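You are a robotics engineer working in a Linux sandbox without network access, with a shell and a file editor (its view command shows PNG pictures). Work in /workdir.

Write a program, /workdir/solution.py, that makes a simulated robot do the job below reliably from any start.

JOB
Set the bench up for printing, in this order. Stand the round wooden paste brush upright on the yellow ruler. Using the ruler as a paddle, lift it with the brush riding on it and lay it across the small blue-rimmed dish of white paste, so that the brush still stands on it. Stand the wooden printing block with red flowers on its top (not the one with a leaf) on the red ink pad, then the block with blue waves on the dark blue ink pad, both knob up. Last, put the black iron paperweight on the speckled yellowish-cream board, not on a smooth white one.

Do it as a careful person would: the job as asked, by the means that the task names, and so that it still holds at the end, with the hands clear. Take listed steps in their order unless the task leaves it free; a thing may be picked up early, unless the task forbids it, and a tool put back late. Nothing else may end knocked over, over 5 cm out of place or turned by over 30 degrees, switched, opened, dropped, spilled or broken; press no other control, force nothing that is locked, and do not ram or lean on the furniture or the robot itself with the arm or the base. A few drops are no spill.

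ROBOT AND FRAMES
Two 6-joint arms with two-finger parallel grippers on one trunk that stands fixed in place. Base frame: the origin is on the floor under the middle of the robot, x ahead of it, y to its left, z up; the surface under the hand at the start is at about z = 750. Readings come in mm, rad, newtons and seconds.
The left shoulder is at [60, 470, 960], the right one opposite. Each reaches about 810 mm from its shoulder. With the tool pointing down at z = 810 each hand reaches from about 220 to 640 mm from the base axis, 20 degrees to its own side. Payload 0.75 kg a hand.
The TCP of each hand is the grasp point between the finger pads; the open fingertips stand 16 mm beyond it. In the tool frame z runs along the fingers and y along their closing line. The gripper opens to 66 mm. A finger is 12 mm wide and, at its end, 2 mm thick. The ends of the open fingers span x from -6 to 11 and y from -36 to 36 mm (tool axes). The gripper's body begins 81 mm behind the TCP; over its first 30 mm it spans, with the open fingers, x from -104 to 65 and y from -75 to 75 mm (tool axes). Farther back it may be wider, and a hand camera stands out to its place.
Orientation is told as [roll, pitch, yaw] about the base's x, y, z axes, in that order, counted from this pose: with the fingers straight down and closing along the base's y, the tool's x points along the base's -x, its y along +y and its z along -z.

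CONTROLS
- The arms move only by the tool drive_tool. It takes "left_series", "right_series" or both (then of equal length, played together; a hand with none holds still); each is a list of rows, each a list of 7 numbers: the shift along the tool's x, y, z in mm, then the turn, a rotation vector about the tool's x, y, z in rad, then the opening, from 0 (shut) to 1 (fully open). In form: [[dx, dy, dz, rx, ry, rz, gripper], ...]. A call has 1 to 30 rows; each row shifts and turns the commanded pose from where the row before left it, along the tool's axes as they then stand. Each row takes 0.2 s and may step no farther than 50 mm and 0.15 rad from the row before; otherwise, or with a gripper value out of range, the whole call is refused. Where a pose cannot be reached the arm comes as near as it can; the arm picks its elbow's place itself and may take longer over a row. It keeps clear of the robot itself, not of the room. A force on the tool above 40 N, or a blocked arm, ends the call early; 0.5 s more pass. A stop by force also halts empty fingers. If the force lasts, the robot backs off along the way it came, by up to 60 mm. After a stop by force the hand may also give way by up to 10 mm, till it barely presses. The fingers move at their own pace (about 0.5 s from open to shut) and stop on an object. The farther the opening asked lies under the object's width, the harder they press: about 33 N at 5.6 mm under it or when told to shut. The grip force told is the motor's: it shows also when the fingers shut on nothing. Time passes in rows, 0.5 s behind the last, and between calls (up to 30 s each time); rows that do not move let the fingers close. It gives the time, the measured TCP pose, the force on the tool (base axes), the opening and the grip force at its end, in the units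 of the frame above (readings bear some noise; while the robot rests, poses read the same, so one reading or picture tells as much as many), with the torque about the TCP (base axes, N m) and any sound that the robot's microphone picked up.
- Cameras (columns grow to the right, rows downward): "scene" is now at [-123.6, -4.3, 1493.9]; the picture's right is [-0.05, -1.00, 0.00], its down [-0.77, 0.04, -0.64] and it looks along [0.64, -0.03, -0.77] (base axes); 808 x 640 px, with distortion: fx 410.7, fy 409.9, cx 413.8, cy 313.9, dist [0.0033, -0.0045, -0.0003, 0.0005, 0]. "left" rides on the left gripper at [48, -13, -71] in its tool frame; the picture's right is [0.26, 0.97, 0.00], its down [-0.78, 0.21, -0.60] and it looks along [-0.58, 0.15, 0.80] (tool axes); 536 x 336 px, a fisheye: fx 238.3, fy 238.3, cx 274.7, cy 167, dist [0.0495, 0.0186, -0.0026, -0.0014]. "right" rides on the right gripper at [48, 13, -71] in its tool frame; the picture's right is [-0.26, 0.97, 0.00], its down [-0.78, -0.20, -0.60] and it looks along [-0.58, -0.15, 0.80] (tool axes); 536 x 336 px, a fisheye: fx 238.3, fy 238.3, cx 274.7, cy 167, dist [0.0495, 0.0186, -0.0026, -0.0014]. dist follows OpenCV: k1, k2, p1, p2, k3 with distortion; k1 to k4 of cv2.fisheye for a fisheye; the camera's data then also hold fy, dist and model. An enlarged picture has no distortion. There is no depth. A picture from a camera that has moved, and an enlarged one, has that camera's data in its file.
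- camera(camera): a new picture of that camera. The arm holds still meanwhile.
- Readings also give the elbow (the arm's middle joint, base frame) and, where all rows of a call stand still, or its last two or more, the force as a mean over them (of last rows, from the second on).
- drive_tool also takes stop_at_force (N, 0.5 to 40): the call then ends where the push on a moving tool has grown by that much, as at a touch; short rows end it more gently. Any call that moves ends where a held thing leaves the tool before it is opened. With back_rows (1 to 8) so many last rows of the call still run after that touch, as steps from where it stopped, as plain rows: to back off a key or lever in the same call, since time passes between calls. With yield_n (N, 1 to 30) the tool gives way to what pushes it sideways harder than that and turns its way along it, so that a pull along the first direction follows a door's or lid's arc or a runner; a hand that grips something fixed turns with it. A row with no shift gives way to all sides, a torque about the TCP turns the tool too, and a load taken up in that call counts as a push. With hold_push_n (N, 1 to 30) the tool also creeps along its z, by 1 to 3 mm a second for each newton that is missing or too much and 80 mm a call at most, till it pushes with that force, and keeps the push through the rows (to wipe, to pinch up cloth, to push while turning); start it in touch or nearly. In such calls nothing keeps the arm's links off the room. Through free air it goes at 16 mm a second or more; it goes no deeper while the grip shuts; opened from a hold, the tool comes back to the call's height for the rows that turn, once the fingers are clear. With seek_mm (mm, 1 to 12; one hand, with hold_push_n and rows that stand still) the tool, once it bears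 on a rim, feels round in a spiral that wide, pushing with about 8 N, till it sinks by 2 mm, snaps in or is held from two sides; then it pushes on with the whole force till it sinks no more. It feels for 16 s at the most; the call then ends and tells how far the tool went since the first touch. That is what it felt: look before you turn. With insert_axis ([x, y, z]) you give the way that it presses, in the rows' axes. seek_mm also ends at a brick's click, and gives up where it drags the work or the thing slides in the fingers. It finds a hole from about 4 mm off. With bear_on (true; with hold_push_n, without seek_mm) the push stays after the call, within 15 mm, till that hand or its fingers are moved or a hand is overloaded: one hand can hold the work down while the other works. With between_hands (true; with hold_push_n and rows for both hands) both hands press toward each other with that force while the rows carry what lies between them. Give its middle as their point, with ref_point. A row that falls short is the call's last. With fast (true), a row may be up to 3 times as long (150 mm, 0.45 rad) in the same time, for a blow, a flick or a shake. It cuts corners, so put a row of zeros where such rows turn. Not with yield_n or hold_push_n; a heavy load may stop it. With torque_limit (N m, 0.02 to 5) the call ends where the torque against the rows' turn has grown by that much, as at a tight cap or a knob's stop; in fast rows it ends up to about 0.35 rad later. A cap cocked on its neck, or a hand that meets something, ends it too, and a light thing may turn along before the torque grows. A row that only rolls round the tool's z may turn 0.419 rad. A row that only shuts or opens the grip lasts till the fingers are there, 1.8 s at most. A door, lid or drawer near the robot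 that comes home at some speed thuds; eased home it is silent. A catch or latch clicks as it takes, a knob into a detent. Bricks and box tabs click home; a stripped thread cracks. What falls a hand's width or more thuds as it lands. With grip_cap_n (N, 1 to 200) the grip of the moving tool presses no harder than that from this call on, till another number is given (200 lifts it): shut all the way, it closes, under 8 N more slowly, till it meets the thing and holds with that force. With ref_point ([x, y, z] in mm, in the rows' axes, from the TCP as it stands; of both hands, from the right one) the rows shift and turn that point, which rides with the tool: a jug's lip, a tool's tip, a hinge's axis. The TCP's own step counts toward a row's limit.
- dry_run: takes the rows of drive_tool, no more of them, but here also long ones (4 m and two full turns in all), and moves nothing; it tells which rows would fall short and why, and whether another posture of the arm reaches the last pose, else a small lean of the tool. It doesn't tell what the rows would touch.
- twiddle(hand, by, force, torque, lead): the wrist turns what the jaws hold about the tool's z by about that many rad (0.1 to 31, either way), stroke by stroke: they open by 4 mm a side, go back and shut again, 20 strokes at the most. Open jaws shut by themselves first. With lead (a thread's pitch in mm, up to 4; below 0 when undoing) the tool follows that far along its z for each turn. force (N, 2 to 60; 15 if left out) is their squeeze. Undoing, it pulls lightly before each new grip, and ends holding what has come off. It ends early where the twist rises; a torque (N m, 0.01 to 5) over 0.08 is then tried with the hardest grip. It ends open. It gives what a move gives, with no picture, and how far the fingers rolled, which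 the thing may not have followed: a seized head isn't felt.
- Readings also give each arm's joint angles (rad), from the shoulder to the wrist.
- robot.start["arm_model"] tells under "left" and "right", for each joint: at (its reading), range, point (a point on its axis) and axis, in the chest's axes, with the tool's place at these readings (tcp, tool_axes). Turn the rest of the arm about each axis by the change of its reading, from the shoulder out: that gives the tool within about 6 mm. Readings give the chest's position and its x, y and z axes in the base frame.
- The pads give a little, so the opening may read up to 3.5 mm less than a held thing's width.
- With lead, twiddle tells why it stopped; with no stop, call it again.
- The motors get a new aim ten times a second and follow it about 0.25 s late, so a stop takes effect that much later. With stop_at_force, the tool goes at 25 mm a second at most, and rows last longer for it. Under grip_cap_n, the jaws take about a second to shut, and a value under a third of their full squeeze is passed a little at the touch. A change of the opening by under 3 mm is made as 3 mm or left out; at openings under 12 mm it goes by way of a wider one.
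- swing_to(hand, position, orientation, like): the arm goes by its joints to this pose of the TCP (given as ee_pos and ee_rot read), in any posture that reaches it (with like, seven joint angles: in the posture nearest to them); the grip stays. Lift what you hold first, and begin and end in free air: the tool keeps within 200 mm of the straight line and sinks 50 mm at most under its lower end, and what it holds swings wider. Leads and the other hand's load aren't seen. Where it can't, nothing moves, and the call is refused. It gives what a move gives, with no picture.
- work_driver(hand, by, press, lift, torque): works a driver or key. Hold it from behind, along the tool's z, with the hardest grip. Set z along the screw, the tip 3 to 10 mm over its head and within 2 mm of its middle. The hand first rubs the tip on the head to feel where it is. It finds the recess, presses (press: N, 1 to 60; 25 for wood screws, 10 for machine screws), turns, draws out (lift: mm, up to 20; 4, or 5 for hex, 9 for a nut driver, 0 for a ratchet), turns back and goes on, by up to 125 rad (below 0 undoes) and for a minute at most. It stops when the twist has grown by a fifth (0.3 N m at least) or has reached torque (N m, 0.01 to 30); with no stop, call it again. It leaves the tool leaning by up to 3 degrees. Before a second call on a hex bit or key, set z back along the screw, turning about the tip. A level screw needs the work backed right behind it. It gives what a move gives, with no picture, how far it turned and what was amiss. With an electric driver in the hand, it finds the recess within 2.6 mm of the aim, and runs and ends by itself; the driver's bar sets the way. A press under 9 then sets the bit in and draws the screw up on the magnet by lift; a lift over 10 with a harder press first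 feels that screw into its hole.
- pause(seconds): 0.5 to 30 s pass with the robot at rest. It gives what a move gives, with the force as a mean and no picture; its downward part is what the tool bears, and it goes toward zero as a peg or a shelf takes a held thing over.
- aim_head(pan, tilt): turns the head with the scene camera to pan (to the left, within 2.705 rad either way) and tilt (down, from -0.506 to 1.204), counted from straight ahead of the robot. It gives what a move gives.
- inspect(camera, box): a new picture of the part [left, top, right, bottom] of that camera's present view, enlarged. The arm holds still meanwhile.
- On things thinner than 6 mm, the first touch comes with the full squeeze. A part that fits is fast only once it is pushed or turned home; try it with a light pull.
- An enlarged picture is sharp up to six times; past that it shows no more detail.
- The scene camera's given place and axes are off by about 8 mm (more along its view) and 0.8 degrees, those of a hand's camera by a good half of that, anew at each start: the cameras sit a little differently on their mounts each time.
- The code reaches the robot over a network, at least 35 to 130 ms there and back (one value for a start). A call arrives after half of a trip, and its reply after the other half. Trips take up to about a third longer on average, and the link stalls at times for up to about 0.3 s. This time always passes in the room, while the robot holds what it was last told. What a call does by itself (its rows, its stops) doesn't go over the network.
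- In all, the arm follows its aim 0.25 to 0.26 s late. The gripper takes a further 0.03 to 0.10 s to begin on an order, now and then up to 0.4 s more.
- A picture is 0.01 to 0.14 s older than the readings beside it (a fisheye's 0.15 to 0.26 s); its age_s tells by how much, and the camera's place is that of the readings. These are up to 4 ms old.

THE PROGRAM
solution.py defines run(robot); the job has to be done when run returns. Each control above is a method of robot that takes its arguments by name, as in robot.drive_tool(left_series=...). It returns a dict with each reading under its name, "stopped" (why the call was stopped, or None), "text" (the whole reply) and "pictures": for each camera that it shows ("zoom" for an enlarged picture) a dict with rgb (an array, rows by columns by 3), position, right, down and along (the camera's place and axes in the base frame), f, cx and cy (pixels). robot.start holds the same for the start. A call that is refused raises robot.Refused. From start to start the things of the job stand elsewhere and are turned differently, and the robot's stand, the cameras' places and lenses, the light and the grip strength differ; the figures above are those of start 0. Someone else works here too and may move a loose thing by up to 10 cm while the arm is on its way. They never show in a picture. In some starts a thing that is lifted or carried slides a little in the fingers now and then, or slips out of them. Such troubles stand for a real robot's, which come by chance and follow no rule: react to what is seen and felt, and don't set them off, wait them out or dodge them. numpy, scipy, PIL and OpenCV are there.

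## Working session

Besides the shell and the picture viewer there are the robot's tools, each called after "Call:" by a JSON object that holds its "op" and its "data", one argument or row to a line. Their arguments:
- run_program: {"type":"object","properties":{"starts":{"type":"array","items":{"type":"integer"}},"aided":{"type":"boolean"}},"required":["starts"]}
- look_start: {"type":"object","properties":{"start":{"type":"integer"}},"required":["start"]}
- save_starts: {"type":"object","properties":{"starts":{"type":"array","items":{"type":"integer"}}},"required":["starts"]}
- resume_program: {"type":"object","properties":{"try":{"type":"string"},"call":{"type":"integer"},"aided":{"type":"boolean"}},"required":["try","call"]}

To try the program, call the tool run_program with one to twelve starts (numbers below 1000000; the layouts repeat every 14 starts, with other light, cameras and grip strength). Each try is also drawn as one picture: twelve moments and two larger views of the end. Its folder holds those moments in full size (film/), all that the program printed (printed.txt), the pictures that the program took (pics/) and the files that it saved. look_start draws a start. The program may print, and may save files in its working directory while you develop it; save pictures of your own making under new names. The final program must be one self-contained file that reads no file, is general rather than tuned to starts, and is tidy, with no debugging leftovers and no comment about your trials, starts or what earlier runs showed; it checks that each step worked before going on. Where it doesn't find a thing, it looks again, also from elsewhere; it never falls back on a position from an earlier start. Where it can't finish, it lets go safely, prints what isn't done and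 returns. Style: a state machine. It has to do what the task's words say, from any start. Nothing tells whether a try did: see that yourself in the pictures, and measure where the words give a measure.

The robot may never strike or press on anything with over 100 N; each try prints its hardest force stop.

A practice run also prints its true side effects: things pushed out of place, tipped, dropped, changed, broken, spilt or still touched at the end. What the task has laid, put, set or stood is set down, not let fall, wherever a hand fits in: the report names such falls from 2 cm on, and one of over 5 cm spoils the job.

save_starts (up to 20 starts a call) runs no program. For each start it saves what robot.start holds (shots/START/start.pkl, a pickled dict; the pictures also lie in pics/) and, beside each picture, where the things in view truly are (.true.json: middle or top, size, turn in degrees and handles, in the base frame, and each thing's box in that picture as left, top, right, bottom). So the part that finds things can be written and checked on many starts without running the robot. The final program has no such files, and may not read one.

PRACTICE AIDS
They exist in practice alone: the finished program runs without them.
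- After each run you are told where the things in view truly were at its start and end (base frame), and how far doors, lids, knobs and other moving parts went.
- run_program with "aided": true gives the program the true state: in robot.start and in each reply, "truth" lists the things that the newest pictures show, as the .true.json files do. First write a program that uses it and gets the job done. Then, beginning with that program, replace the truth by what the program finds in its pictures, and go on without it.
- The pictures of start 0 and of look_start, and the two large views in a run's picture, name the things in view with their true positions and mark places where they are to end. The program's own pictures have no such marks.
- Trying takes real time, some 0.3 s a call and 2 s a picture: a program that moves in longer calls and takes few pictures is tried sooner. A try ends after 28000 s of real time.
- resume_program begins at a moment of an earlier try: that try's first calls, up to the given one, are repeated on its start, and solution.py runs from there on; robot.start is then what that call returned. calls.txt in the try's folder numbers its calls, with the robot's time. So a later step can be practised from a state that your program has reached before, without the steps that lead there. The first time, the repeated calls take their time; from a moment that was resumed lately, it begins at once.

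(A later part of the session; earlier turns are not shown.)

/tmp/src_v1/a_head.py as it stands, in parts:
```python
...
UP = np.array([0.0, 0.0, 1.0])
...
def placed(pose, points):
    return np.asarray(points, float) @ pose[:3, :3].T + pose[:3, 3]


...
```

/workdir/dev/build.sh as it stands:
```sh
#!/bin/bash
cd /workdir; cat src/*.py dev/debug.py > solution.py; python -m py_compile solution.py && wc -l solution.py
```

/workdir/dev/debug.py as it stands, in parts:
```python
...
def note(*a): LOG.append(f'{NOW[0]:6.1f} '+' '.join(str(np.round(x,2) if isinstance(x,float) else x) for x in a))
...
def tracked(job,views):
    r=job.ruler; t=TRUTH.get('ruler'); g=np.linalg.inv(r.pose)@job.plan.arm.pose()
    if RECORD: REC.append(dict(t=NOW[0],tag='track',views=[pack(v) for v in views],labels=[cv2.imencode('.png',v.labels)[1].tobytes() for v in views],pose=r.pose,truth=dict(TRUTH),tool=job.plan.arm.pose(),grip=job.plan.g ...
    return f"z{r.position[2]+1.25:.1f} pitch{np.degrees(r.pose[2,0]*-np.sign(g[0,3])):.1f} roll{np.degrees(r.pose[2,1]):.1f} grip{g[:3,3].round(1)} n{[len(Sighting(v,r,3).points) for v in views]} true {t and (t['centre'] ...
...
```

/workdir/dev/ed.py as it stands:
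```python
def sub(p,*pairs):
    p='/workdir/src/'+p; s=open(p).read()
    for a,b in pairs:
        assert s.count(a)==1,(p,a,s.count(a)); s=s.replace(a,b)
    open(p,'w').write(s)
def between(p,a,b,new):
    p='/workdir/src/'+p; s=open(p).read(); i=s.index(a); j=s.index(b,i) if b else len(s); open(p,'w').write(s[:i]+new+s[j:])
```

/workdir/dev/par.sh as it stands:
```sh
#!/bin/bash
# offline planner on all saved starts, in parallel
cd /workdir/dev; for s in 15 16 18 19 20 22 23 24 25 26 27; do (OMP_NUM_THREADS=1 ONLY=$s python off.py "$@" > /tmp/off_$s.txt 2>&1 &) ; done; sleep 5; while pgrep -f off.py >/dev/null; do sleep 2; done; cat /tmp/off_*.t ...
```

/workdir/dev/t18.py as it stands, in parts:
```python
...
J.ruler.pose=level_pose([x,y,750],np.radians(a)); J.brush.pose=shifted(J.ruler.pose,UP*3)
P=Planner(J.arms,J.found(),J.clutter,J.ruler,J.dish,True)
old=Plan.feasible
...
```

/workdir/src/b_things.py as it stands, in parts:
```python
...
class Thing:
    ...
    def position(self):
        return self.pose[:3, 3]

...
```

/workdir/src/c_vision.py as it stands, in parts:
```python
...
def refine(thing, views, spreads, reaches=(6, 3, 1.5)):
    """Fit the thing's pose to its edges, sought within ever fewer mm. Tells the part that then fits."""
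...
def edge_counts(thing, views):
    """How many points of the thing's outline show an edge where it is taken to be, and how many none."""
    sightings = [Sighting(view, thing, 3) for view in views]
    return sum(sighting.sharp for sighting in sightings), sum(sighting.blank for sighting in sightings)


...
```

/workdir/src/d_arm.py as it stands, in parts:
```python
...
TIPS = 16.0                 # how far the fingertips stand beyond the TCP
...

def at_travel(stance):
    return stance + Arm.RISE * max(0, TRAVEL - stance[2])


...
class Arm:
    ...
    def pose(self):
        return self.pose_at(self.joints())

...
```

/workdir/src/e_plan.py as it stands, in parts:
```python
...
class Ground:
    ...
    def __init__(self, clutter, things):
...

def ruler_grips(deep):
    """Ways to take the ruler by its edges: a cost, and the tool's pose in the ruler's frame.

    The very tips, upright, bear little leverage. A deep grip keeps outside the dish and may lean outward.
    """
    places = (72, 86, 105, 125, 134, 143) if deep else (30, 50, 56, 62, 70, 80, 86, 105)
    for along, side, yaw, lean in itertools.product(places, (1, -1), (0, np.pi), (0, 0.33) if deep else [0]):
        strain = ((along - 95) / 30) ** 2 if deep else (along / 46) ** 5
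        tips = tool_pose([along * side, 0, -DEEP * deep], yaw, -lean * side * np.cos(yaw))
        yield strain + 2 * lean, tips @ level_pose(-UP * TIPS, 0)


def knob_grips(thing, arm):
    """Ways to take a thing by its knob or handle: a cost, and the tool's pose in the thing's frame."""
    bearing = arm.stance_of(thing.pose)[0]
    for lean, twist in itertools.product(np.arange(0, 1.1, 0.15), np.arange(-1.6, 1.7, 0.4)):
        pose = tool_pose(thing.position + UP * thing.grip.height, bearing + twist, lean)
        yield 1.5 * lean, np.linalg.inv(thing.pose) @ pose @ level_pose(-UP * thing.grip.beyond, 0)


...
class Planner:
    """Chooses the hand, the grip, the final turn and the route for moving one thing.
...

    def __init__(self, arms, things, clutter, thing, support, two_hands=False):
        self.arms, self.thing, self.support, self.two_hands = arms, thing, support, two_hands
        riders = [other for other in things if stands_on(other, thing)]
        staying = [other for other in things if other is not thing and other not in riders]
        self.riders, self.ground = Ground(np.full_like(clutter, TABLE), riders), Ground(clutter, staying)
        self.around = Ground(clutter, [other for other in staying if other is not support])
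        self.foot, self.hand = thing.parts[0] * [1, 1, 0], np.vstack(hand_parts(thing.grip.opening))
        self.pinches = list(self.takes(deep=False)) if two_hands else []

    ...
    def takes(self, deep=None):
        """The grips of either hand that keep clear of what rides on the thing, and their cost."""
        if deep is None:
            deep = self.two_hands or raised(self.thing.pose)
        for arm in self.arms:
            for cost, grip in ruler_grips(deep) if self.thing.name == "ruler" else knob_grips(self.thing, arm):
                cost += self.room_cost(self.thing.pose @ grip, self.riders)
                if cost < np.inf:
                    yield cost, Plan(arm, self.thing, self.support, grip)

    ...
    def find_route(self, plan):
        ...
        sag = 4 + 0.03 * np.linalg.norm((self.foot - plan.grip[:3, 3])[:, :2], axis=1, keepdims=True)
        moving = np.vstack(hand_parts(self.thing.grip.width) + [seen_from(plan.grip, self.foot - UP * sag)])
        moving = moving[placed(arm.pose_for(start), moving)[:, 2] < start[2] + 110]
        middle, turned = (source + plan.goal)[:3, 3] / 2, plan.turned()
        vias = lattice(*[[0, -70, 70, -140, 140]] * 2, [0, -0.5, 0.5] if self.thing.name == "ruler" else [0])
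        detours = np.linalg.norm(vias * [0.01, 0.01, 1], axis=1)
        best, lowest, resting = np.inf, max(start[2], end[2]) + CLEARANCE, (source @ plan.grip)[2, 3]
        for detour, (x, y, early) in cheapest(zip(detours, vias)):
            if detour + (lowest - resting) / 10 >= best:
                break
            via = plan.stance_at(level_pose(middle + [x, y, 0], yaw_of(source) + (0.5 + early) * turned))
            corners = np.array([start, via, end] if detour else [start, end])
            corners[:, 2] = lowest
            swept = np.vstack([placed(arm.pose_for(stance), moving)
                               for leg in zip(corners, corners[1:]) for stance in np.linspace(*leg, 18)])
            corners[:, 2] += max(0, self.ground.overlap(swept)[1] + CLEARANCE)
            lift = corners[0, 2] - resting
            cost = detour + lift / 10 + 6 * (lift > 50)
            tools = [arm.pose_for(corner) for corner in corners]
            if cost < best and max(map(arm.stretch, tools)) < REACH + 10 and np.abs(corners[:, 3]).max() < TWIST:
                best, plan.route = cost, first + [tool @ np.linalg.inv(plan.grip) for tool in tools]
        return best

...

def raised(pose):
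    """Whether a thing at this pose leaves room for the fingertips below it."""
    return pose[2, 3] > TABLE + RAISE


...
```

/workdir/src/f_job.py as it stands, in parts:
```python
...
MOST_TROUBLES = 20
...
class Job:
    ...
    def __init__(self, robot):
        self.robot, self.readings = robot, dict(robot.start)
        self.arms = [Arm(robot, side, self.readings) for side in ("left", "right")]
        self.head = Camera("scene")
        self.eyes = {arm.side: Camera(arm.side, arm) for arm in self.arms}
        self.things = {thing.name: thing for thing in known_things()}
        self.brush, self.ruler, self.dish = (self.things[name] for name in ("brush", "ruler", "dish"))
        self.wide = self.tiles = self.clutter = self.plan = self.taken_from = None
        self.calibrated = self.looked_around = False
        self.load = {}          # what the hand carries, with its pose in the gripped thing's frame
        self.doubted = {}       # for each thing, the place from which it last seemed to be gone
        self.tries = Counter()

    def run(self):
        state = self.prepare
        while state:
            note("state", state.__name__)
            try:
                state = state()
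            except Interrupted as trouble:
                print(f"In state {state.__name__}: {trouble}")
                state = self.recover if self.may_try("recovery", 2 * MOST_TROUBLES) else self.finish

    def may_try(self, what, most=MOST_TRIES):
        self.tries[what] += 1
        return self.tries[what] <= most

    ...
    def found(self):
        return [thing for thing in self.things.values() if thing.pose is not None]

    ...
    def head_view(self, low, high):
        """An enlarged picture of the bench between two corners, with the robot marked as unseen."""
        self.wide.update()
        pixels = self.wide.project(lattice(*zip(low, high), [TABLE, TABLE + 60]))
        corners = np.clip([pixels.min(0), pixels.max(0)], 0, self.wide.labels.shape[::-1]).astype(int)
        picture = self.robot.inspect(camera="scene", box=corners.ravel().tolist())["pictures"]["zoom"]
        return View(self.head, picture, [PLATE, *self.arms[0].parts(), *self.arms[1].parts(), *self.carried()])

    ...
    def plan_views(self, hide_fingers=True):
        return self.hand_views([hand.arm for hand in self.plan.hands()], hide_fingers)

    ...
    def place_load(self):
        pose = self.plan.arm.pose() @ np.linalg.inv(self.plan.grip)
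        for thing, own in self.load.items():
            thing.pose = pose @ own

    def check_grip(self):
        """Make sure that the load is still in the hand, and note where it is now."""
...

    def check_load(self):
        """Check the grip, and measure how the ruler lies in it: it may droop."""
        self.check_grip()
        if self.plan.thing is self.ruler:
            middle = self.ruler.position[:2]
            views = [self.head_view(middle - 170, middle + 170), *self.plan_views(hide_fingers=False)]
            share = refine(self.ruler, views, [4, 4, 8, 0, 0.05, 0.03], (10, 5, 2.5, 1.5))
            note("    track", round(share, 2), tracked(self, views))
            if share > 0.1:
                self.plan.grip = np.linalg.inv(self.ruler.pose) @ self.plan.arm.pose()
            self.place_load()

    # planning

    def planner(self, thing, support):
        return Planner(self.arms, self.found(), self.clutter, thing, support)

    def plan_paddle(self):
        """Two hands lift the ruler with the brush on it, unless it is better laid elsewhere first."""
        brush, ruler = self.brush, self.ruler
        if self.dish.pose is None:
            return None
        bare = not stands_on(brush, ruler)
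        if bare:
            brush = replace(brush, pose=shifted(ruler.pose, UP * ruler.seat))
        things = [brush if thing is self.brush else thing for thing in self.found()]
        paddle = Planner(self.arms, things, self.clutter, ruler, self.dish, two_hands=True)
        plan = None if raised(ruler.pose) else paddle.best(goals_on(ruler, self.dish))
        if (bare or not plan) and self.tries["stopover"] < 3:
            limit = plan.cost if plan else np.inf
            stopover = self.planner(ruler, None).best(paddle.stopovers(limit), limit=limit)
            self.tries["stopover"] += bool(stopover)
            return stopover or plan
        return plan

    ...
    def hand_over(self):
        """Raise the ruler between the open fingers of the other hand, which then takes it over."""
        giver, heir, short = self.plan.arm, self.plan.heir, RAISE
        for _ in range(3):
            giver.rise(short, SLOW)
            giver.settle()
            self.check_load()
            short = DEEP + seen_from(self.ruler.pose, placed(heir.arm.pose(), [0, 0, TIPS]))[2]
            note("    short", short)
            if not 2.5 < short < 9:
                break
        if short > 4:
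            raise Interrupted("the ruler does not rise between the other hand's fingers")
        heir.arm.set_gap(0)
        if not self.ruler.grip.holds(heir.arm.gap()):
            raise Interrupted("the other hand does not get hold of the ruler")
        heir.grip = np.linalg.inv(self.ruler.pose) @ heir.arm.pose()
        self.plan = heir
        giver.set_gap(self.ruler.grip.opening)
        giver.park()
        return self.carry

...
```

```bash
cd /workdir/dev; cat > tmp.py <<'EOF'
from ed import *
sub('e_plan.py',
('def ruler_grips(deep):','def ruler_grips(deep, lever):'),
('''    The very tips, upright, bear little leverage. A deep grip keeps outside the dish and may lean outward.
''','''    The very tips, upright, are not trusted far beyond the lever. A deep grip may lean outward.
'''),
('(along / 46) ** 5','(along / lever) ** 5'),
('''    def __init__(self, arms, things, clutter, thing, support, two_hands=False):
        self.arms, self.thing, self.support, self.two_hands = arms, thing, support, two_hands
''','''    def __init__(self, arms, things, clutter, lever, thing, support, two_hands=False):
        self.arms, self.lever, self.thing, self.support, self.two_hands = arms, lever, thing, support, two_hands
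'''),
('''            for cost, grip in ruler_grips(deep) if self.thing.name == "ruler" else knob_grips(self.thing, arm):
''','''            grips = ruler_grips(deep, self.lever) if self.thing.name == "ruler" else knob_grips(self.thing, arm)
            for cost, grip in grips:
'''),
('if detour + (lowest - resting) / 10 >= best:','if detour + lift_cost(lowest - resting) >= best:'),
('''            lift = corners[0, 2] - resting
            cost = detour + lift / 10 + 6 * (lift > 50)
''','''            cost = detour + lift_cost(corners[0, 2] - resting)
'''),
('''def raised(pose):''','''def lift_cost(height):
    """The higher a thing is carried, the worse it is if it slips."""
    return (height / 18) ** 2


def raised(pose):'''))
sub('f_job.py',
('Planner(self.arms, self.found(), self.clutter, thing, support)','Planner(self.arms, self.found(), self.clutter, self.lever, thing, support)'),
('Planner(self.arms, things, self.clutter, ruler,','Planner(self.arms, things, self.clutter, self.lever, ruler,'),
('''        self.tries = Counter()
''','''        self.lever = 52.0       # how far from the ruler's middle the fingertips alone are trusted with it
        self.tries = Counter()
'''),
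('''        if short > 4:
''','''        if short > 4:
            self.lever *= 0.75
'''))
EOF
python tmp.py; sed -i 's/J.clutter,J.ruler,J.dish/J.clutter,J.lever,J.ruler,J.dish/' t18.py; time ./par.sh all
```

```text
15 1 146 c1 brush l lean0.15 tw-0.0,0.2 s477,496 h18 n2 | c22 ruler l lean0.33 tw-0.6,1.3 s341,535 h61 n3 d148 + ruler r tw0.6,0.6 s507,507 d-56 | c4 flowe r tw-0.4,0.2 s364,486 h33 n2 | c5 wave  r lean0.60 tw-0.4,-0.1 s386,489 h33 n2 | c1 paper l tw1.2,0.3 s389,395 h17 n2
16 2 164 c29 ruler r tw0.0,0.5 s513,505 h20 n4 d-30 STOP[290. -50.] -90 | c2 brush l lean0.45 tw-0.0,0.3 s453,488 h18 n2 | c22 ruler r lean0.33 tw0.7,-0.7 s316,489 h61 n2 d139 + ruler l tw-0.5,-0.5 s505,505 d-70 | c4 flowe r tw-0.4,0.2 s299,443 h33 n2 | c4 wave  r lean0.30 tw-0.4,0.3 s420,502 h33 n2 | c1 paper l tw-0.0,-0.3 s384,477 h17 n2
18 4 176 c21 ruler r tw0.8,0.6 s454,430 h20 n2 d30 STOP[ 310. -150.] 90 | c4 brush l lean1.05 tw-0.8,-0.2 s467,502 h18 n3 | c18 ruler l lean-0.33 tw2.7,2.7 s510,504 h46 n3 d110 + ruler r tw0.8,0.8 s360,360 d-62 | c5 flowe r lean0.30 tw-0.4,0.2 s311,505 h33 n2 | c6 wave  r lean0.60 tw-0.4,-0.2 s356,504 h40 n2 | c2 paper l lean0.45 tw0.4,-0.0 s306,500 h17 n2
19 5 152 c29 ruler r tw0.6,0.5 s425,462 h20 n2 d30 STOP[ 290. -100.] 90 | c2 brush r lean0.45 tw-0.0,-0.1 s491,352 h18 n2 | c18 ruler r lean0.33 tw0.8,-0.6 s279,420 h51 n3 d-148 + ruler l tw-0.4,-0.4 s563,563 d56 | c4 flowe r tw-0.4,0.1 s237,391 h33 n2 | c4 wave  r lean0.15 tw-0.0,0.4 s398,494 h33 n2 | c1 paper l lean0.15 tw0.8,0.1 s401,486 h17 n2
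20 6 139 c30 ruler r tw0.5,0.5 s520,523 h20 n2 d50 STOP[290. -50.] 90 | c1 brush r tw-0.0,-0.1 s506,483 h18 n2 | c20 ruler r lean0.33 tw0.7,-0.5 s310,421 h62 n2 d-148 + ruler l tw-0.5,-0.5 s513,513 d62 | c4 flowe r tw-0.0,0.3 s261,477 h33 n2 | c4 wave  r lean0.30 tw-0.4,0.0 s349,491 h33 n2 | c1 paper l lean0.15 tw-0.0,-0.4 s501,470 h17 n2
22 8 146 c2 brush l lean0.75 tw-0.4,-0.0 s341,488 h18 n2 | c24 ruler l lean0.33 tw-0.7,0.6 s452,482 h61 n3 d148 + ruler r tw0.5,0.5 s370,370 d-56 | c4 flowe r tw-0.0,-0.5 s235,377 h33 n2 | c4 wave  r lean0.30 tw-0.0,0.1 s375,491 h33 n2 | c2 paper l lean0.30 tw0.4,-0.0 s389,499 h17 n2
23 9 66 c2 brush l lean0.30 tw-0.4,0.1 s401,485 h18 n3 | c19 ruler r lean0.33 tw0.8,-0.5 s333,413 h43 n3 d148 + ruler l tw-0.3,-0.3 s486,486 d-56 | c4 flowe r tw-0.0,-0.2 s285,488 h33 n2 | c5 wave  r lean0.60 tw-0.4,0.3 s389,496 h33 n2 | c1 paper l tw-0.0,-0.5 s365,508 h17 n2
24 10 89 c2 brush l lean0.45 tw-0.0,0.1 s419,497 h18 n3 | c13 ruler l lean0.33 tw-0.6,0.1 s403,402 h47 n3 d-148 + ruler r tw0.6,0.6 s448,448 d56 | c4 flowe r tw0.4,-0.2 s315,448 h33 n2 | c4 wave  r lean0.15 tw-0.0,-0.2 s400,489 h33 n2 | c1 paper l tw0.8,0.1 s343,486 h17 n2
25 11 147 c2 brush l lean0.60 tw-0.4,0.1 s318,500 h18 n2 | c18 ruler r lean0.33 tw0.9,-0.7 s339,430 h45 n3 d-139 + ruler l tw-0.4,-0.4 s547,547 d70 | c5 flowe r tw-0.8,0.1 s238,482 h33 n3 | c4 wave  r lean0.30 tw-0.0,0.1 s290,491 h33 n2 | c1 paper l lean0.15 tw-0.0,-0.2 s334,491 h17 n2
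26 12 147 c3 brush l lean0.60 tw-0.4,0.1 s433,514 h18 n3 | c16 ruler l lean-0.33 tw2.7,2.3 s466,524 h41 n3 d110 + ruler r tw0.6,0.6 s358,358 d-62 | c4 flowe r tw-0.4,0.3 s288,434 h33 n2 | c6 wave  r lean0.45 tw-0.4,-0.3 s265,492 h40 n2 | c1 paper l lean0.30 tw-0.0,-0.0 s263,492 h17 n2
27 13 169 c22 ruler l tw-0.8,-0.5 s507,479 h39 n4 d-50 STOP[290.   0.] -90 | c5 brush l lean0.15 tw-0.4,-0.0 s406,497 h37 n2 | c12 ruler l lean-0.33 tw2.5,1.9 s359,427 h47 n3 d-130 + ruler r tw0.5,0.5 s474,474 d56 | c4 flowe r tw-0.4,0.5 s278,506 h33 n2 | c4 wave  r lean0.45 tw-0.0,-0.4 s380,490 h33 n2 | c2 paper l lean0.15 tw-0.0,-0.2 s350,481 h17 n3
real	3m0.657s
user	0m0.472s
sys	0m0.120s
```

```bash
cd /workdir/dev; cat > tmp.py <<'EOF'
from ed import *
between('f_job.py','    def check_load(self):','    # planning','''    def check_load(self):
        """Check the grip, and measure how the ruler lies in it: it may droop."""
        self.check_grip()
        if self.plan.thing is self.ruler:
            middle = self.ruler.position[:2]
            views = [self.head_view(middle - 170, middle + 170), *self.plan_views(hide_fingers=False)]
            refine(self.ruler, views, [4, 4, 8, 0, 0.05, 0.03], (10, 5, 2.5, 1.5))
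            sharp, blank = edge_counts(self.ruler, views)
            note("    track", sharp, blank, tracked(self, views))
            grip = np.linalg.inv(self.ruler.pose) @ self.plan.arm.pose()
            if blank > max(3, sharp) or placed(grip, UP * TIPS)[2] > 10:
                raise Slipped("the ruler has slipped in the fingers")
            self.plan.grip = grip
            self.place_load()

''')
sub('f_job.py',('''                state = self.recover if self.may_try("recovery", 2 * MOST_TROUBLES) else self.finish
''','''                state = self.let_go if isinstance(trouble, Slipped) else self.recover
                if not self.may_try("recovery", 2 * MOST_TROUBLES):
                    state = self.finish
'''))
sub('d_arm.py',('''def at_travel(''','''class Slipped(Interrupted):
    """The load is no longer held well enough to carry it on."""


def at_travel('''))
EOF
python tmp.py; sed -n '/def let_go/,/def finish/p' ../src/f_job.py
```

```text
    def let_go(self):
        """Set the load down right where it is."""
        self.load = {}
        self.plan.arm.lower_to_touch(max(TABLE + self.plan.grip[2, 3], TABLE + TIPS))
        return self.release

    def release(self):
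        probe(self, self.plan.arm)
        self.plan.arm.set_gap(self.plan.thing.grip.opening)
        self.load = {}
        return self.withdraw

    def withdraw(self):
        for arm in self.arms:
            arm.park()
        return self.survey

    def recover(self):
        """Go on with the load if there is one; else clear the bench and start over from what is seen."""
        for arm in self.arms if self.plan else []:
            if not (self.load and arm is self.plan.arm):
                arm.set_gap(max(arm.gap_asked, self.plan.thing.grip.opening))
                arm.park()
        if self.load:
            return self.let_go if self.plan.heir else self.redirect
        return self.withdraw if self.wide else self.prepare

    def finish(self):
```

```bash
cd /workdir; dev/build.sh; cp -r src /tmp/src_v22
```

```text
1543 solution.py
```

Call:
{"op": "run_program", "data": {
  "starts": [137,140,141,142,144,145,148,150],
  "aided": true
}}

```text
start 137: the program ran to its end; ended at 502 s after 379 calls; force stops 0; side effects: none; picture: runs/021_start137/film.png
truly, at the start (base frame, mm): round paste brush middle [375.0, 196.0, 797.0], turned 57.0 degrees; ruler middle [328.0, -79.0, 751.0], turned 94.0 degrees; dish of rice paste middle [468.0, -49.0, 761.0], turned -177.0 degrees; plum printing block middle [277.0, -387.0, 786.0], turned 57.0 degrees; red pigment pad middle [533.0, -409.0, 759.0], turned -87.0 degrees; wave printing block middle [377.0, -332.0, 786.0], turned 170.0 degrees; indigo pigment pad middle [540.0, -210.0, 759.0], turned -90.0 degrees; iron paperweight middle [285.0, 184.0, 770.0], turned 90.0 degrees; rough cream art board middle [508.0, 205.0, 751.0], turned 100.0 degrees; sponge middle [550.0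, 65.0, 766.0]; kitchen scale tare button middle [624.0, -225.0, 769.0], slid to -0.0 (shut 0.0, open 2.0); blank art board middle [560.0, 360.0, 751.0], turned -92.0 degrees; rinsing bowl middle [730.0, 80.0, 784.0], turned -90.0 degrees
truly, at the end (base frame, mm): round paste brush middle [472.0, -52.0, 822.0], turned 148.0 degrees; ruler middle [469.0, -50.0, 773.0], turned 180.0 degrees; dish of rice paste middle [468.0, -49.0, 761.0], turned -177.0 degrees; plum printing block middle [534.0, -410.0, 804.0], turned 94.0 degrees; red pigment pad middle [533.0, -409.0, 759.0], turned -87.0 degrees; wave printing block middle [540.0, -210.0, 804.0], turned -179.0 degrees; indigo pigment pad middle [540.0, -210.0, 759.0], turned -90.0 degrees; iron paperweight middle [513.0, 204.0, 772.0], turned 100.0 degrees; rough cream art board middle [508.0, 205.0, 751.0], turned 100.0 degrees; pink cards in an open sleeve middle [320.0, -650.0, 751.0], turned -90.0 degrees; blue wave gift box lid middle [540.0, -640.0, 779.0], turned -88.0 degrees; wave paper offcut middle [540.0, 625.0, 750.0], turned -6.0 degrees; blue wave gift box middle [540.0, -640.0, 770.0], turned -88.0 degrees; blank art board middle [560.0, 510.0, 751.0], turned -87.0 degrees; cream pulp coaster middle [540.0, 720.0, 751.0], turned -85.0 degrees; blank art board middle [560.0, 360.0, 751.0], turned -92.0 degrees
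truly, parts that move: kitchen scale tare button slides from 0 (shut) to 2 (open) mm: -0 at the start, -0 to -0 on the way, -0 at the end; middle bench drawer slides from 0 (shut) to 360 (open) mm: 0 at the start, 0 to 0 on the way, 0 at the end; right bench drawer slides from 0 (shut) to 360 (open) mm: 0 at the start, 0 to 0 on the way, 0 at the end; sealer arm turns from -28 (shut) to 0 (open) degrees: -28 at the start, -28 to -28 on the way, -28 at the end; sealer timer dial turns from -60 (shut) to 60 (open) degrees: -60 at the start, -60 to -60 on the way, -60 at the end
502 The bench is set up.

start 140: the program ran to its end; ended at 453 s after 351 calls; force stops 0; side effects: none; picture: runs/021_start140/film.png
truly, at the start (base frame, mm): round paste brush middle [416.0, 229.0, 797.0], turned 147.0 degrees; ruler middle [320.0, -50.0, 751.0], turned -90.0 degrees; dish of rice paste middle [406.0, -27.0, 761.0], turned 89.0 degrees; plum printing block middle [275.0, -265.0, 786.0], turned 169.0 degrees; red pigment pad middle [536.0, -335.0, 759.0], turned 156.0 degrees; wave printing block middle [435.0, -198.0, 786.0], turned -100.0 degrees; indigo pigment pad middle [540.0, -160.0, 759.0], turned -90.0 degrees; iron paperweight middle [291.0, 166.0, 770.0], turned -134.0 degrees; rough cream art board middle [575.0, 253.0, 751.0], turned 90.0 degrees; sponge middle [550.0, 115.0, 766.0]; kitchen scale tare button middle [624.0, -175.0, 769.0], slid to -0.0 (shut 0.0, open 2.0); kitchen scale middle [710.0, -120.0, 759.0], turned -90.0 degrees; blank art board middle [560.0, 410.0, 751.0], turned -92.0 degrees
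truly, at the end (base frame, mm): round paste brush middle [406.0, -28.0, 822.0], turned 117.0 degrees; ruler middle [407.0, -27.0, 773.0], turned -105.0 degrees; dish of rice paste middle [406.0, -27.0, 761.0], turned 89.0 degrees; plum printing block middle [537.0, -335.0, 804.0], turned 155.0 degrees; red pigment pad middle [536.0, -335.0, 759.0], turned 156.0 degrees; wave printing block middle [543.0, -163.0, 804.0], turned -92.0 degrees; indigo pigment pad middle [540.0, -160.0, 759.0], turned -90.0 degrees; iron paperweight middle [576.0, 252.0, 772.0], turned -119.0 degrees; rough cream art board middle [575.0, 253.0, 751.0], turned 90.0 degrees; pink cards in an open sleeve middle [320.0, -600.0, 751.0], turned -90.0 degrees; blue wave gift box lid middle [540.0, -590.0, 779.0], turned -88.0 degrees; blue wave gift box middle [540.0, -590.0, 770.0], turned -88.0 degrees; blank art board middle [560.0, 560.0, 751.0], turned -87.0 degrees; wave paper offcut middle [540.0, 675.0, 750.0], turned -6.0 degrees; blank art board middle [560.0, 410.0, 751.0], turned -92.0 degrees; cream pulp coaster middle [540.0, 770.0, 751.0], turned -85.0 degrees
truly, parts that move: kitchen scale tare button slides from 0 (shut) to 2 (open) mm: -0 at the start, -0 to -0 on the way, -0 at the end; middle bench drawer slides from 0 (shut) to 360 (open) mm: 0 at the start, 0 to 0 on the way, 0 at the end; right bench drawer slides from 0 (shut) to 360 (open) mm: 0 at the start, 0 to 0 on the way, 0 at the end; sealer arm turns from -28 (shut) to 0 (open) degrees: -28 at the start, -28 to -28 on the way, -28 at the end; sealer timer dial turns from -60 (shut) to 60 (open) degrees: -60 at the start, -60 to -60 on the way, -60 at the end
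453 The bench is set up.

start 141: the program ran to its end; ended at 524 s after 404 calls; force stops 0; side effects: none; picture: runs/021_start141/film.png
truly, at the start (base frame, mm): round paste brush middle [422.0, 121.0, 797.0], turned 146.0 degrees; ruler middle [320.0, 18.0, 751.0], turned 95.0 degrees; dish of rice paste middle [450.0, 19.0, 761.0], turned -81.0 degrees; plum printing block middle [337.0, -239.0, 786.0], turned -152.0 degrees; red pigment pad middle [512.0, -306.0, 759.0], turned -140.0 degrees; wave printing block middle [394.0, -116.0, 786.0], turned -99.0 degrees; indigo pigment pad middle [540.0, -110.0, 759.0], turned -90.0 degrees; iron paperweight middle [234.0, 124.0, 770.0], turned -34.0 degrees; rough cream art board middle [415.0, 300.0, 751.0], turned 178.0 degrees; sponge middle [550.0, 165.0, 766.0]; kitchen scale tare button middle [624.0, -125.0, 769.0], slid to -0.0 (shut 0.0, open 2.0); rinsing bowl middle [730.0, 180.0, 784.0], turned -90.0 degrees; kitchen scale middle [710.0, -70.0, 759.0], turned -90.0 degrees; blue wave gift box lid middle [540.0, -540.0, 779.0], turned -88.0 degrees; blue wave gift box middle [540.0, -540.0, 770.0], turned -88.0 degrees; pink cards in an open sleeve middle [320.0, -550.0, 751.0], turned -90.0 degrees
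truly, at the end (base frame, mm): round paste brush middle [453.0, 20.0, 822.0], turned -125.0 degrees; ruler middle [451.0, 20.0, 773.0], turned -165.0 degrees; dish of rice paste middle [450.0, 19.0, 761.0], turned -81.0 degrees; plum printing block middle [511.0, -302.0, 804.0], turned -142.0 degrees; red pigment pad middle [512.0, -306.0, 759.0], turned -140.0 degrees; wave printing block middle [541.0, -104.0, 804.0], turned -90.0 degrees; indigo pigment pad middle [540.0, -110.0, 759.0], turned -90.0 degrees; iron paperweight middle [416.0, 299.0, 772.0], turned -21.0 degrees; rough cream art board middle [415.0, 300.0, 751.0], turned 178.0 degrees; pink cards in an open sleeve middle [320.0, -550.0, 751.0], turned -90.0 degrees; blue wave gift box lid middle [540.0, -540.0, 779.0], turned -88.0 degrees; blue wave gift box middle [540.0, -540.0, 770.0], turned -88.0 degrees; blank art board middle [560.0, 610.0, 751.0], turned -87.0 degrees; blank art board middle [560.0, 460.0, 751.0], turned -92.0 degrees; wave paper offcut middle [540.0, 725.0, 750.0], turned -6.0 degrees; cream pulp coaster middle [540.0, 820.0, 751.0], turned -85.0 degrees
truly, parts that move: kitchen scale tare button slides from 0 (shut) to 2 (open) mm: -0 at the start, -0 to -0 on the way, -0 at the end; middle bench drawer slides from 0 (shut) to 360 (open) mm: 0 at the start, 0 to 0 on the way, 0 at the end; right bench drawer slides from 0 (shut) to 360 (open) mm: 0 at the start, 0 to 0 on the way, 0 at the end; sealer arm turns from -28 (shut) to 0 (open) degrees: -28 at the start, -28 to -28 on the way, -28 at the end; sealer timer dial turns from -60 (shut) to 60 (open) degrees: -60 at the start, -60 to -60 on the way, -60 at the end
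459 In state carry: stopped in row 9 (left hand): the held thing left the tool; the commanded pose is now the measured one
460 In state redirect: the hand does not hold the paperweight
524 The bench is set up.

start 142: the program ran to its end; ended at 556 s after 445 calls; force stops 0; side effects: none; picture: runs/021_start142/film.png
truly, at the start (base frame, mm): round paste brush middle [403.0, 55.0, 797.0], turned 14.0 degrees; ruler middle [273.0, -37.0, 751.0], turned -116.0 degrees; dish of rice paste middle [527.0, -22.0, 761.0], turned 171.0 degrees; plum printing block middle [307.0, -309.0, 786.0], turned 2.0 degrees; red pigment pad middle [474.0, -328.0, 759.0], turned 114.0 degrees; wave printing block middle [408.0, -152.0, 786.0], turned -32.0 degrees; indigo pigment pad middle [521.0, -162.0, 759.0], turned 0.0 degrees; iron paperweight middle [327.0, 196.0, 770.0], turned -156.0 degrees; rough cream art board middle [487.0, 259.0, 751.0], turned 163.0 degrees; sponge middle [550.0, 115.0, 766.0]; kitchen scale tare button middle [624.0, -175.0, 769.0], slid to -0.0 (shut 0.0, open 2.0)
truly, at the end (base frame, mm): round paste brush middle [524.0, -23.0, 822.0], turned -67.0 degrees; ruler middle [526.0, -24.0, 773.0], turned -170.0 degrees; dish of rice paste middle [527.0, -22.0, 761.0], turned 171.0 degrees; plum printing block middle [474.0, -328.0, 804.0], turned 24.0 degrees; red pigment pad middle [474.0, -328.0, 759.0], turned 114.0 degrees; wave printing block middle [520.0, -162.0, 804.0], turned -3.0 degrees; indigo pigment pad middle [521.0, -162.0, 759.0], turned 0.0 degrees; iron paperweight middle [488.0, 257.0, 772.0], turned -143.0 degrees; rough cream art board middle [487.0, 259.0, 751.0], turned 163.0 degrees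; pink cards in an open sleeve middle [320.0, -600.0, 751.0], turned -90.0 degrees; blue wave gift box lid middle [540.0, -590.0, 779.0], turned -88.0 degrees; blue wave gift box middle [540.0, -590.0, 770.0], turned -88.0 degrees; blank art board middle [560.0, 560.0, 751.0], turned -87.0 degrees; wave paper offcut middle [540.0, 675.0, 750.0], turned -6.0 degrees; blank art board middle [560.0, 410.0, 751.0], turned -92.0 degrees; cream pulp coaster middle [540.0, 770.0, 751.0], turned -85.0 degrees
truly, parts that move: kitchen scale tare button slides from 0 (shut) to 2 (open) mm: -0 at the start, -0 to -0 on the way, -0 at the end; middle bench drawer slides from 0 (shut) to 360 (open) mm: 0 at the start, 0 to 0 on the way, 0 at the end; right bench drawer slides from 0 (shut) to 360 (open) mm: 0 at the start, 0 to 0 on the way, 0 at the end; sealer arm turns from -28 (shut) to 0 (open) degrees: -28 at the start, -28 to -28 on the way, -28 at the end
556 The bench is set up.

start 144: the program ran to its end; ended at 599 s after 483 calls; force stops 0; side effects: none; picture: runs/021_start144/film.png
truly, at the start (base frame, mm): round paste brush middle [458.0, 63.0, 797.0], turned -131.0 degrees; ruler middle [334.0, -134.0, 751.0], turned 101.0 degrees; dish of rice paste middle [468.0, -53.0, 761.0], turned -3.0 degrees; plum printing block middle [408.0, -374.0, 786.0], turned 124.0 degrees; red pigment pad middle [592.0, -300.0, 759.0], turned -19.0 degrees; wave printing block middle [433.0, -206.0, 786.0], turned 171.0 degrees; indigo pigment pad middle [590.0, -160.0, 759.0], turned -90.0 degrees; iron paperweight middle [319.0, 183.0, 770.0], turned -64.0 degrees; rough cream art board middle [604.0, 241.0, 751.0], turned 102.0 degrees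; sponge middle [600.0, 115.0, 766.0]; kitchen scale tare button middle [674.0, -175.0, 769.0], slid to -0.0 (shut 0.0, open 2.0); right bench drawer middle [478.0, -364.0, 630.0], slid to 0.0 (shut 0.0, open 360.0); pink cards in an open sleeve middle [370.0, -600.0, 751.0], turned -90.0 degrees; blue wave gift box lid middle [590.0, -590.0, 779.0], turned -88.0 degrees; middle bench drawer middle [478.0, 251.0, 630.0], slid to 0.0 (shut 0.0, open 360.0); blue wave gift box middle [590.0, -590.0, 770.0], turned -88.0 degrees
truly, at the end (base frame, mm): round paste brush middle [471.0, -53.0, 822.0], turned 174.0 degrees; ruler middle [470.0, -53.0, 773.0], turned 35.0 degrees; dish of rice paste middle [468.0, -53.0, 761.0], turned -3.0 degrees; plum printing block middle [593.0, -304.0, 804.0], turned 160.0 degrees; red pigment pad middle [592.0, -300.0, 759.0], turned -19.0 degrees; wave printing block middle [592.0, -162.0, 804.0], turned 180.0 degrees; indigo pigment pad middle [590.0, -160.0, 759.0], turned -90.0 degrees; iron paperweight middle [608.0, 240.0, 772.0], turned -67.0 degrees; rough cream art board middle [604.0, 241.0, 751.0], turned 102.0 degrees; pink cards in an open sleeve middle [370.0, -600.0, 751.0], turned -90.0 degrees; blue wave gift box lid middle [590.0, -590.0, 779.0], turned -88.0 degrees; blue wave gift box middle [590.0, -590.0, 770.0], turned -88.0 degrees; blank art board middle [610.0, 560.0, 751.0], turned -87.0 degrees; wave paper offcut middle [590.0, 675.0, 750.0], turned -6.0 degrees; blank art board middle [610.0, 410.0, 751.0], turned -92.0 degrees; cream pulp coaster middle [590.0, 770.0, 751.0], turned -85.0 degrees
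truly, parts that move: kitchen scale tare button slides from 0 (shut) to 2 (open) mm: -0 at the start, -0 to -0 on the way, -0 at the end; right bench drawer slides from 0 (shut) to 360 (open) mm: 0 at the start, 0 to 0 on the way, 0 at the end; middle bench drawer slides from 0 (shut) to 360 (open) mm: 0 at the start, 0 to 0 on the way, 0 at the end; sealer arm turns from -28 (shut) to 0 (open) degrees: -28 at the start, -28 to -28 on the way, -28 at the end
599 The bench is set up.

start 145: the program ran to its end; ended at 684 s after 542 calls; force stops 0; side effects: none; picture: runs/021_start145/film.png
truly, at the start (base frame, mm): round paste brush middle [388.0, 4.0, 797.0], turned -59.0 degrees; ruler middle [309.0, -157.0, 751.0], turned 86.0 degrees; dish of rice paste middle [501.0, -61.0, 761.0], turned 122.0 degrees; plum printing block middle [276.0, -387.0, 786.0], turned -15.0 degrees; red pigment pad middle [442.0, -422.0, 759.0], turned -91.0 degrees; wave printing block middle [396.0, -210.0, 786.0], turned 65.0 degrees; indigo pigment pad middle [521.0, -236.0, 759.0], turned -104.0 degrees; iron paperweight middle [266.0, 103.0, 770.0], turned -106.0 degrees; rough cream art board middle [498.0, 198.0, 751.0], turned 77.0 degrees; sponge middle [550.0, 65.0, 766.0]; pink cards in an open sleeve middle [320.0, -650.0, 751.0], turned -90.0 degrees; kitchen scale tare button middle [624.0, -225.0, 769.0], slid to -0.0 (shut 0.0, open 2.0); blue wave gift box lid middle [540.0, -640.0, 779.0], turned -88.0 degrees; blue wave gift box middle [540.0, -640.0, 770.0], turned -88.0 degrees; rinsing bowl middle [730.0, 80.0, 784.0], turned -90.0 degrees
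truly, at the end (base frame, mm): round paste brush middle [504.0, -63.0, 822.0], turned -136.0 degrees; ruler middle [501.0, -63.0, 773.0], turned 15.0 degrees; dish of rice paste middle [501.0, -61.0, 761.0], turned 122.0 degrees; plum printing block middle [443.0, -420.0, 804.0], turned 0.0 degrees; red pigment pad middle [442.0, -422.0, 759.0], turned -91.0 degrees; wave printing block middle [520.0, -236.0, 804.0], turned 77.0 degrees; indigo pigment pad middle [521.0, -236.0, 759.0], turned -104.0 degrees; iron paperweight middle [501.0, 198.0, 772.0], turned -105.0 degrees; rough cream art board middle [498.0, 198.0, 751.0], turned 77.0 degrees; pink cards in an open sleeve middle [320.0, -650.0, 751.0], turned -90.0 degrees; blue wave gift box lid middle [540.0, -640.0, 779.0], turned -88.0 degrees; blue wave gift box middle [540.0, -640.0, 770.0], turned -88.0 degrees; wave paper offcut middle [540.0, 625.0, 750.0], turned -6.0 degrees; blank art board middle [560.0, 510.0, 751.0], turned -87.0 degrees; cream pulp coaster middle [540.0, 720.0, 751.0], turned -85.0 degrees; blank art board middle [560.0, 360.0, 751.0], turned -92.0 degrees
truly, parts that move: kitchen scale tare button slides from 0 (shut) to 2 (open) mm: -0 at the start, -0 to -0 on the way, -0 at the end; right bench drawer slides from 0 (shut) to 360 (open) mm: 0 at the start, 0 to 0 on the way, 0 at the end; middle bench drawer slides from 0 (shut) to 360 (open) mm: 0 at the start, 0 to 0 on the way, 0 at the end; sealer arm turns from -28 (shut) to 0 (open) degrees: -28 at the start, -28 to -28 on the way, -28 at the end
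347 In state hand_over: stopped in row 4 (left hand): the held thing left the tool; the commanded pose is now the measured one
509 In state approach: the flower block is not where it was
683 The bench is set up.

start 148: the program ran to its end; ended at 587 s after 449 calls; force stops 0; side effects: none; picture: runs/021_start148/film.png
truly, at the start (base frame, mm): round paste brush middle [415.0, 174.0, 797.0], turned -150.0 degrees; ruler middle [283.0, -113.0, 751.0], turned 81.0 degrees; dish of rice paste middle [448.0, -63.0, 761.0], turned -131.0 degrees; plum printing block middle [268.0, -373.0, 786.0], turned 145.0 degrees; red pigment pad middle [413.0, -357.0, 759.0], turned -160.0 degrees; wave printing block middle [423.0, -237.0, 786.0], turned -92.0 degrees; indigo pigment pad middle [540.0, -210.0, 759.0], turned -90.0 degrees; iron paperweight middle [309.0, 103.0, 770.0], turned -93.0 degrees; rough cream art board middle [555.0, 210.0, 751.0], turned -88.0 degrees; blue wave gift box lid middle [540.0, -640.0, 779.0], turned -88.0 degrees; blue wave gift box middle [540.0, -640.0, 770.0], turned -88.0 degrees; pink cards in an open sleeve middle [320.0, -650.0, 751.0], turned -90.0 degrees; sponge middle [550.0, 65.0, 766.0]; sealer arm middle [800.0, -527.0, 894.0], turned to -28.0 degrees (shut -28.0, open 0.0); kitchen scale middle [710.0, -170.0, 759.0], turned -90.0 degrees; sleeve sealer middle [732.0, -530.0, 791.0], turned -90.0 degrees
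truly, at the end (base frame, mm): round paste brush middle [448.0, -63.0, 822.0], turned 124.0 degrees; ruler middle [447.0, -64.0, 773.0], turned 5.0 degrees; dish of rice paste middle [448.0, -63.0, 761.0], turned -131.0 degrees; plum printing block middle [412.0, -358.0, 804.0], turned 110.0 degrees; red pigment pad middle [413.0, -357.0, 759.0], turned -160.0 degrees; wave printing block middle [541.0, -209.0, 804.0], turned -90.0 degrees; indigo pigment pad middle [540.0, -210.0, 759.0], turned -90.0 degrees; iron paperweight middle [557.0, 209.0, 772.0], turned -91.0 degrees; rough cream art board middle [555.0, 210.0, 751.0], turned -88.0 degrees; pink cards in an open sleeve middle [320.0, -650.0, 751.0], turned -90.0 degrees; blue wave gift box lid middle [540.0, -640.0, 779.0], turned -88.0 degrees; blue wave gift box middle [540.0, -640.0, 770.0], turned -88.0 degrees; wave paper offcut middle [540.0, 625.0, 750.0], turned -6.0 degrees; blank art board middle [560.0, 510.0, 751.0], turned -87.0 degrees; cream pulp coaster middle [540.0, 720.0, 751.0], turned -85.0 degrees; blank art board middle [560.0, 360.0, 751.0], turned -92.0 degrees
truly, parts that move: sealer arm turns from -28 (shut) to 0 (open) degrees: -28 at the start, -28 to -28 on the way, -28 at the end; kitchen scale tare button slides from 0 (shut) to 2 (open) mm: -0 at the start, -0 to -0 on the way, -0 at the end; right bench drawer slides from 0 (shut) to 360 (open) mm: 0 at the start, 0 to 0 on the way, 0 at the end; middle bench drawer slides from 0 (shut) to 360 (open) mm: 0 at the start, 0 to 0 on the way, 0 at the end
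587 The bench is set up.

start 150: the program ran to its end; ended at 445 s after 349 calls; force stops 0; side effects: none; picture: runs/021_start150/film.png
truly, at the start (base frame, mm): round paste brush middle [391.0, 90.0, 797.0], turned 129.0 degrees; ruler middle [320.0, -50.0, 751.0], turned -90.0 degrees; dish of rice paste middle [424.0, -24.0, 761.0], turned 40.0 degrees; plum printing block middle [339.0, -333.0, 786.0], turned 35.0 degrees; red pigment pad middle [494.0, -385.0, 759.0], turned -12.0 degrees; wave printing block middle [388.0, -197.0, 786.0], turned 108.0 degrees; indigo pigment pad middle [521.0, -246.0, 759.0], turned 81.0 degrees; iron paperweight middle [242.0, 181.0, 770.0], turned -178.0 degrees; rough cream art board middle [501.0, 269.0, 751.0], turned -4.0 degrees; sponge middle [550.0, 115.0, 766.0]; kitchen scale tare button middle [624.0, -175.0, 769.0], slid to -0.0 (shut 0.0, open 2.0); blue wave gift box lid middle [540.0, -590.0, 779.0], turned -88.0 degrees; pink cards in an open sleeve middle [320.0, -600.0, 751.0], turned -90.0 degrees; blue wave gift box middle [540.0, -590.0, 770.0], turned -88.0 degrees; rinsing bowl middle [730.0, 130.0, 784.0], turned -90.0 degrees
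truly, at the end (base frame, mm): round paste brush middle [428.0, -28.0, 822.0], turned 157.0 degrees; ruler middle [426.0, -26.0, 773.0], turned -49.0 degrees; dish of rice paste middle [424.0, -24.0, 761.0], turned 40.0 degrees; plum printing block middle [492.0, -386.0, 804.0], turned -12.0 degrees; red pigment pad middle [494.0, -385.0, 759.0], turned -12.0 degrees; wave printing block middle [523.0, -245.0, 804.0], turned 81.0 degrees; indigo pigment pad middle [521.0, -246.0, 759.0], turned 81.0 degrees; iron paperweight middle [502.0, 269.0, 772.0], turned 178.0 degrees; rough cream art board middle [501.0, 269.0, 751.0], turned -4.0 degrees; pink cards in an open sleeve middle [320.0, -600.0, 751.0], turned -90.0 degrees; blue wave gift box lid middle [540.0, -590.0, 779.0], turned -88.0 degrees; blue wave gift box middle [540.0, -590.0, 770.0], turned -88.0 degrees; blank art board middle [560.0, 560.0, 751.0], turned -87.0 degrees; wave paper offcut middle [540.0, 675.0, 750.0], turned -6.0 degrees; blank art board middle [560.0, 410.0, 751.0], turned -92.0 degrees; cream pulp coaster middle [540.0, 770.0, 751.0], turned -85.0 degrees
truly, parts that move: kitchen scale tare button slides from 0 (shut) to 2 (open) mm: -0 at the start, -0 to -0 on the way, -0 at the end; right bench drawer slides from 0 (shut) to 360 (open) mm: 0 at the start, 0 to 0 on the way, 0 at the end; middle bench drawer slides from 0 (shut) to 360 (open) mm: 0 at the start, 0 to 0 on the way, 0 at the end; sealer arm turns from -28 (shut) to 0 (open) degrees: -28 at the start, -28 to -28 on the way, -28 at the end; sealer timer dial turns from -60 (shut) to 60 (open) degrees: -60 at the start, -60 to -60 on the way, -60 at the end
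445 The bench is set up.
```

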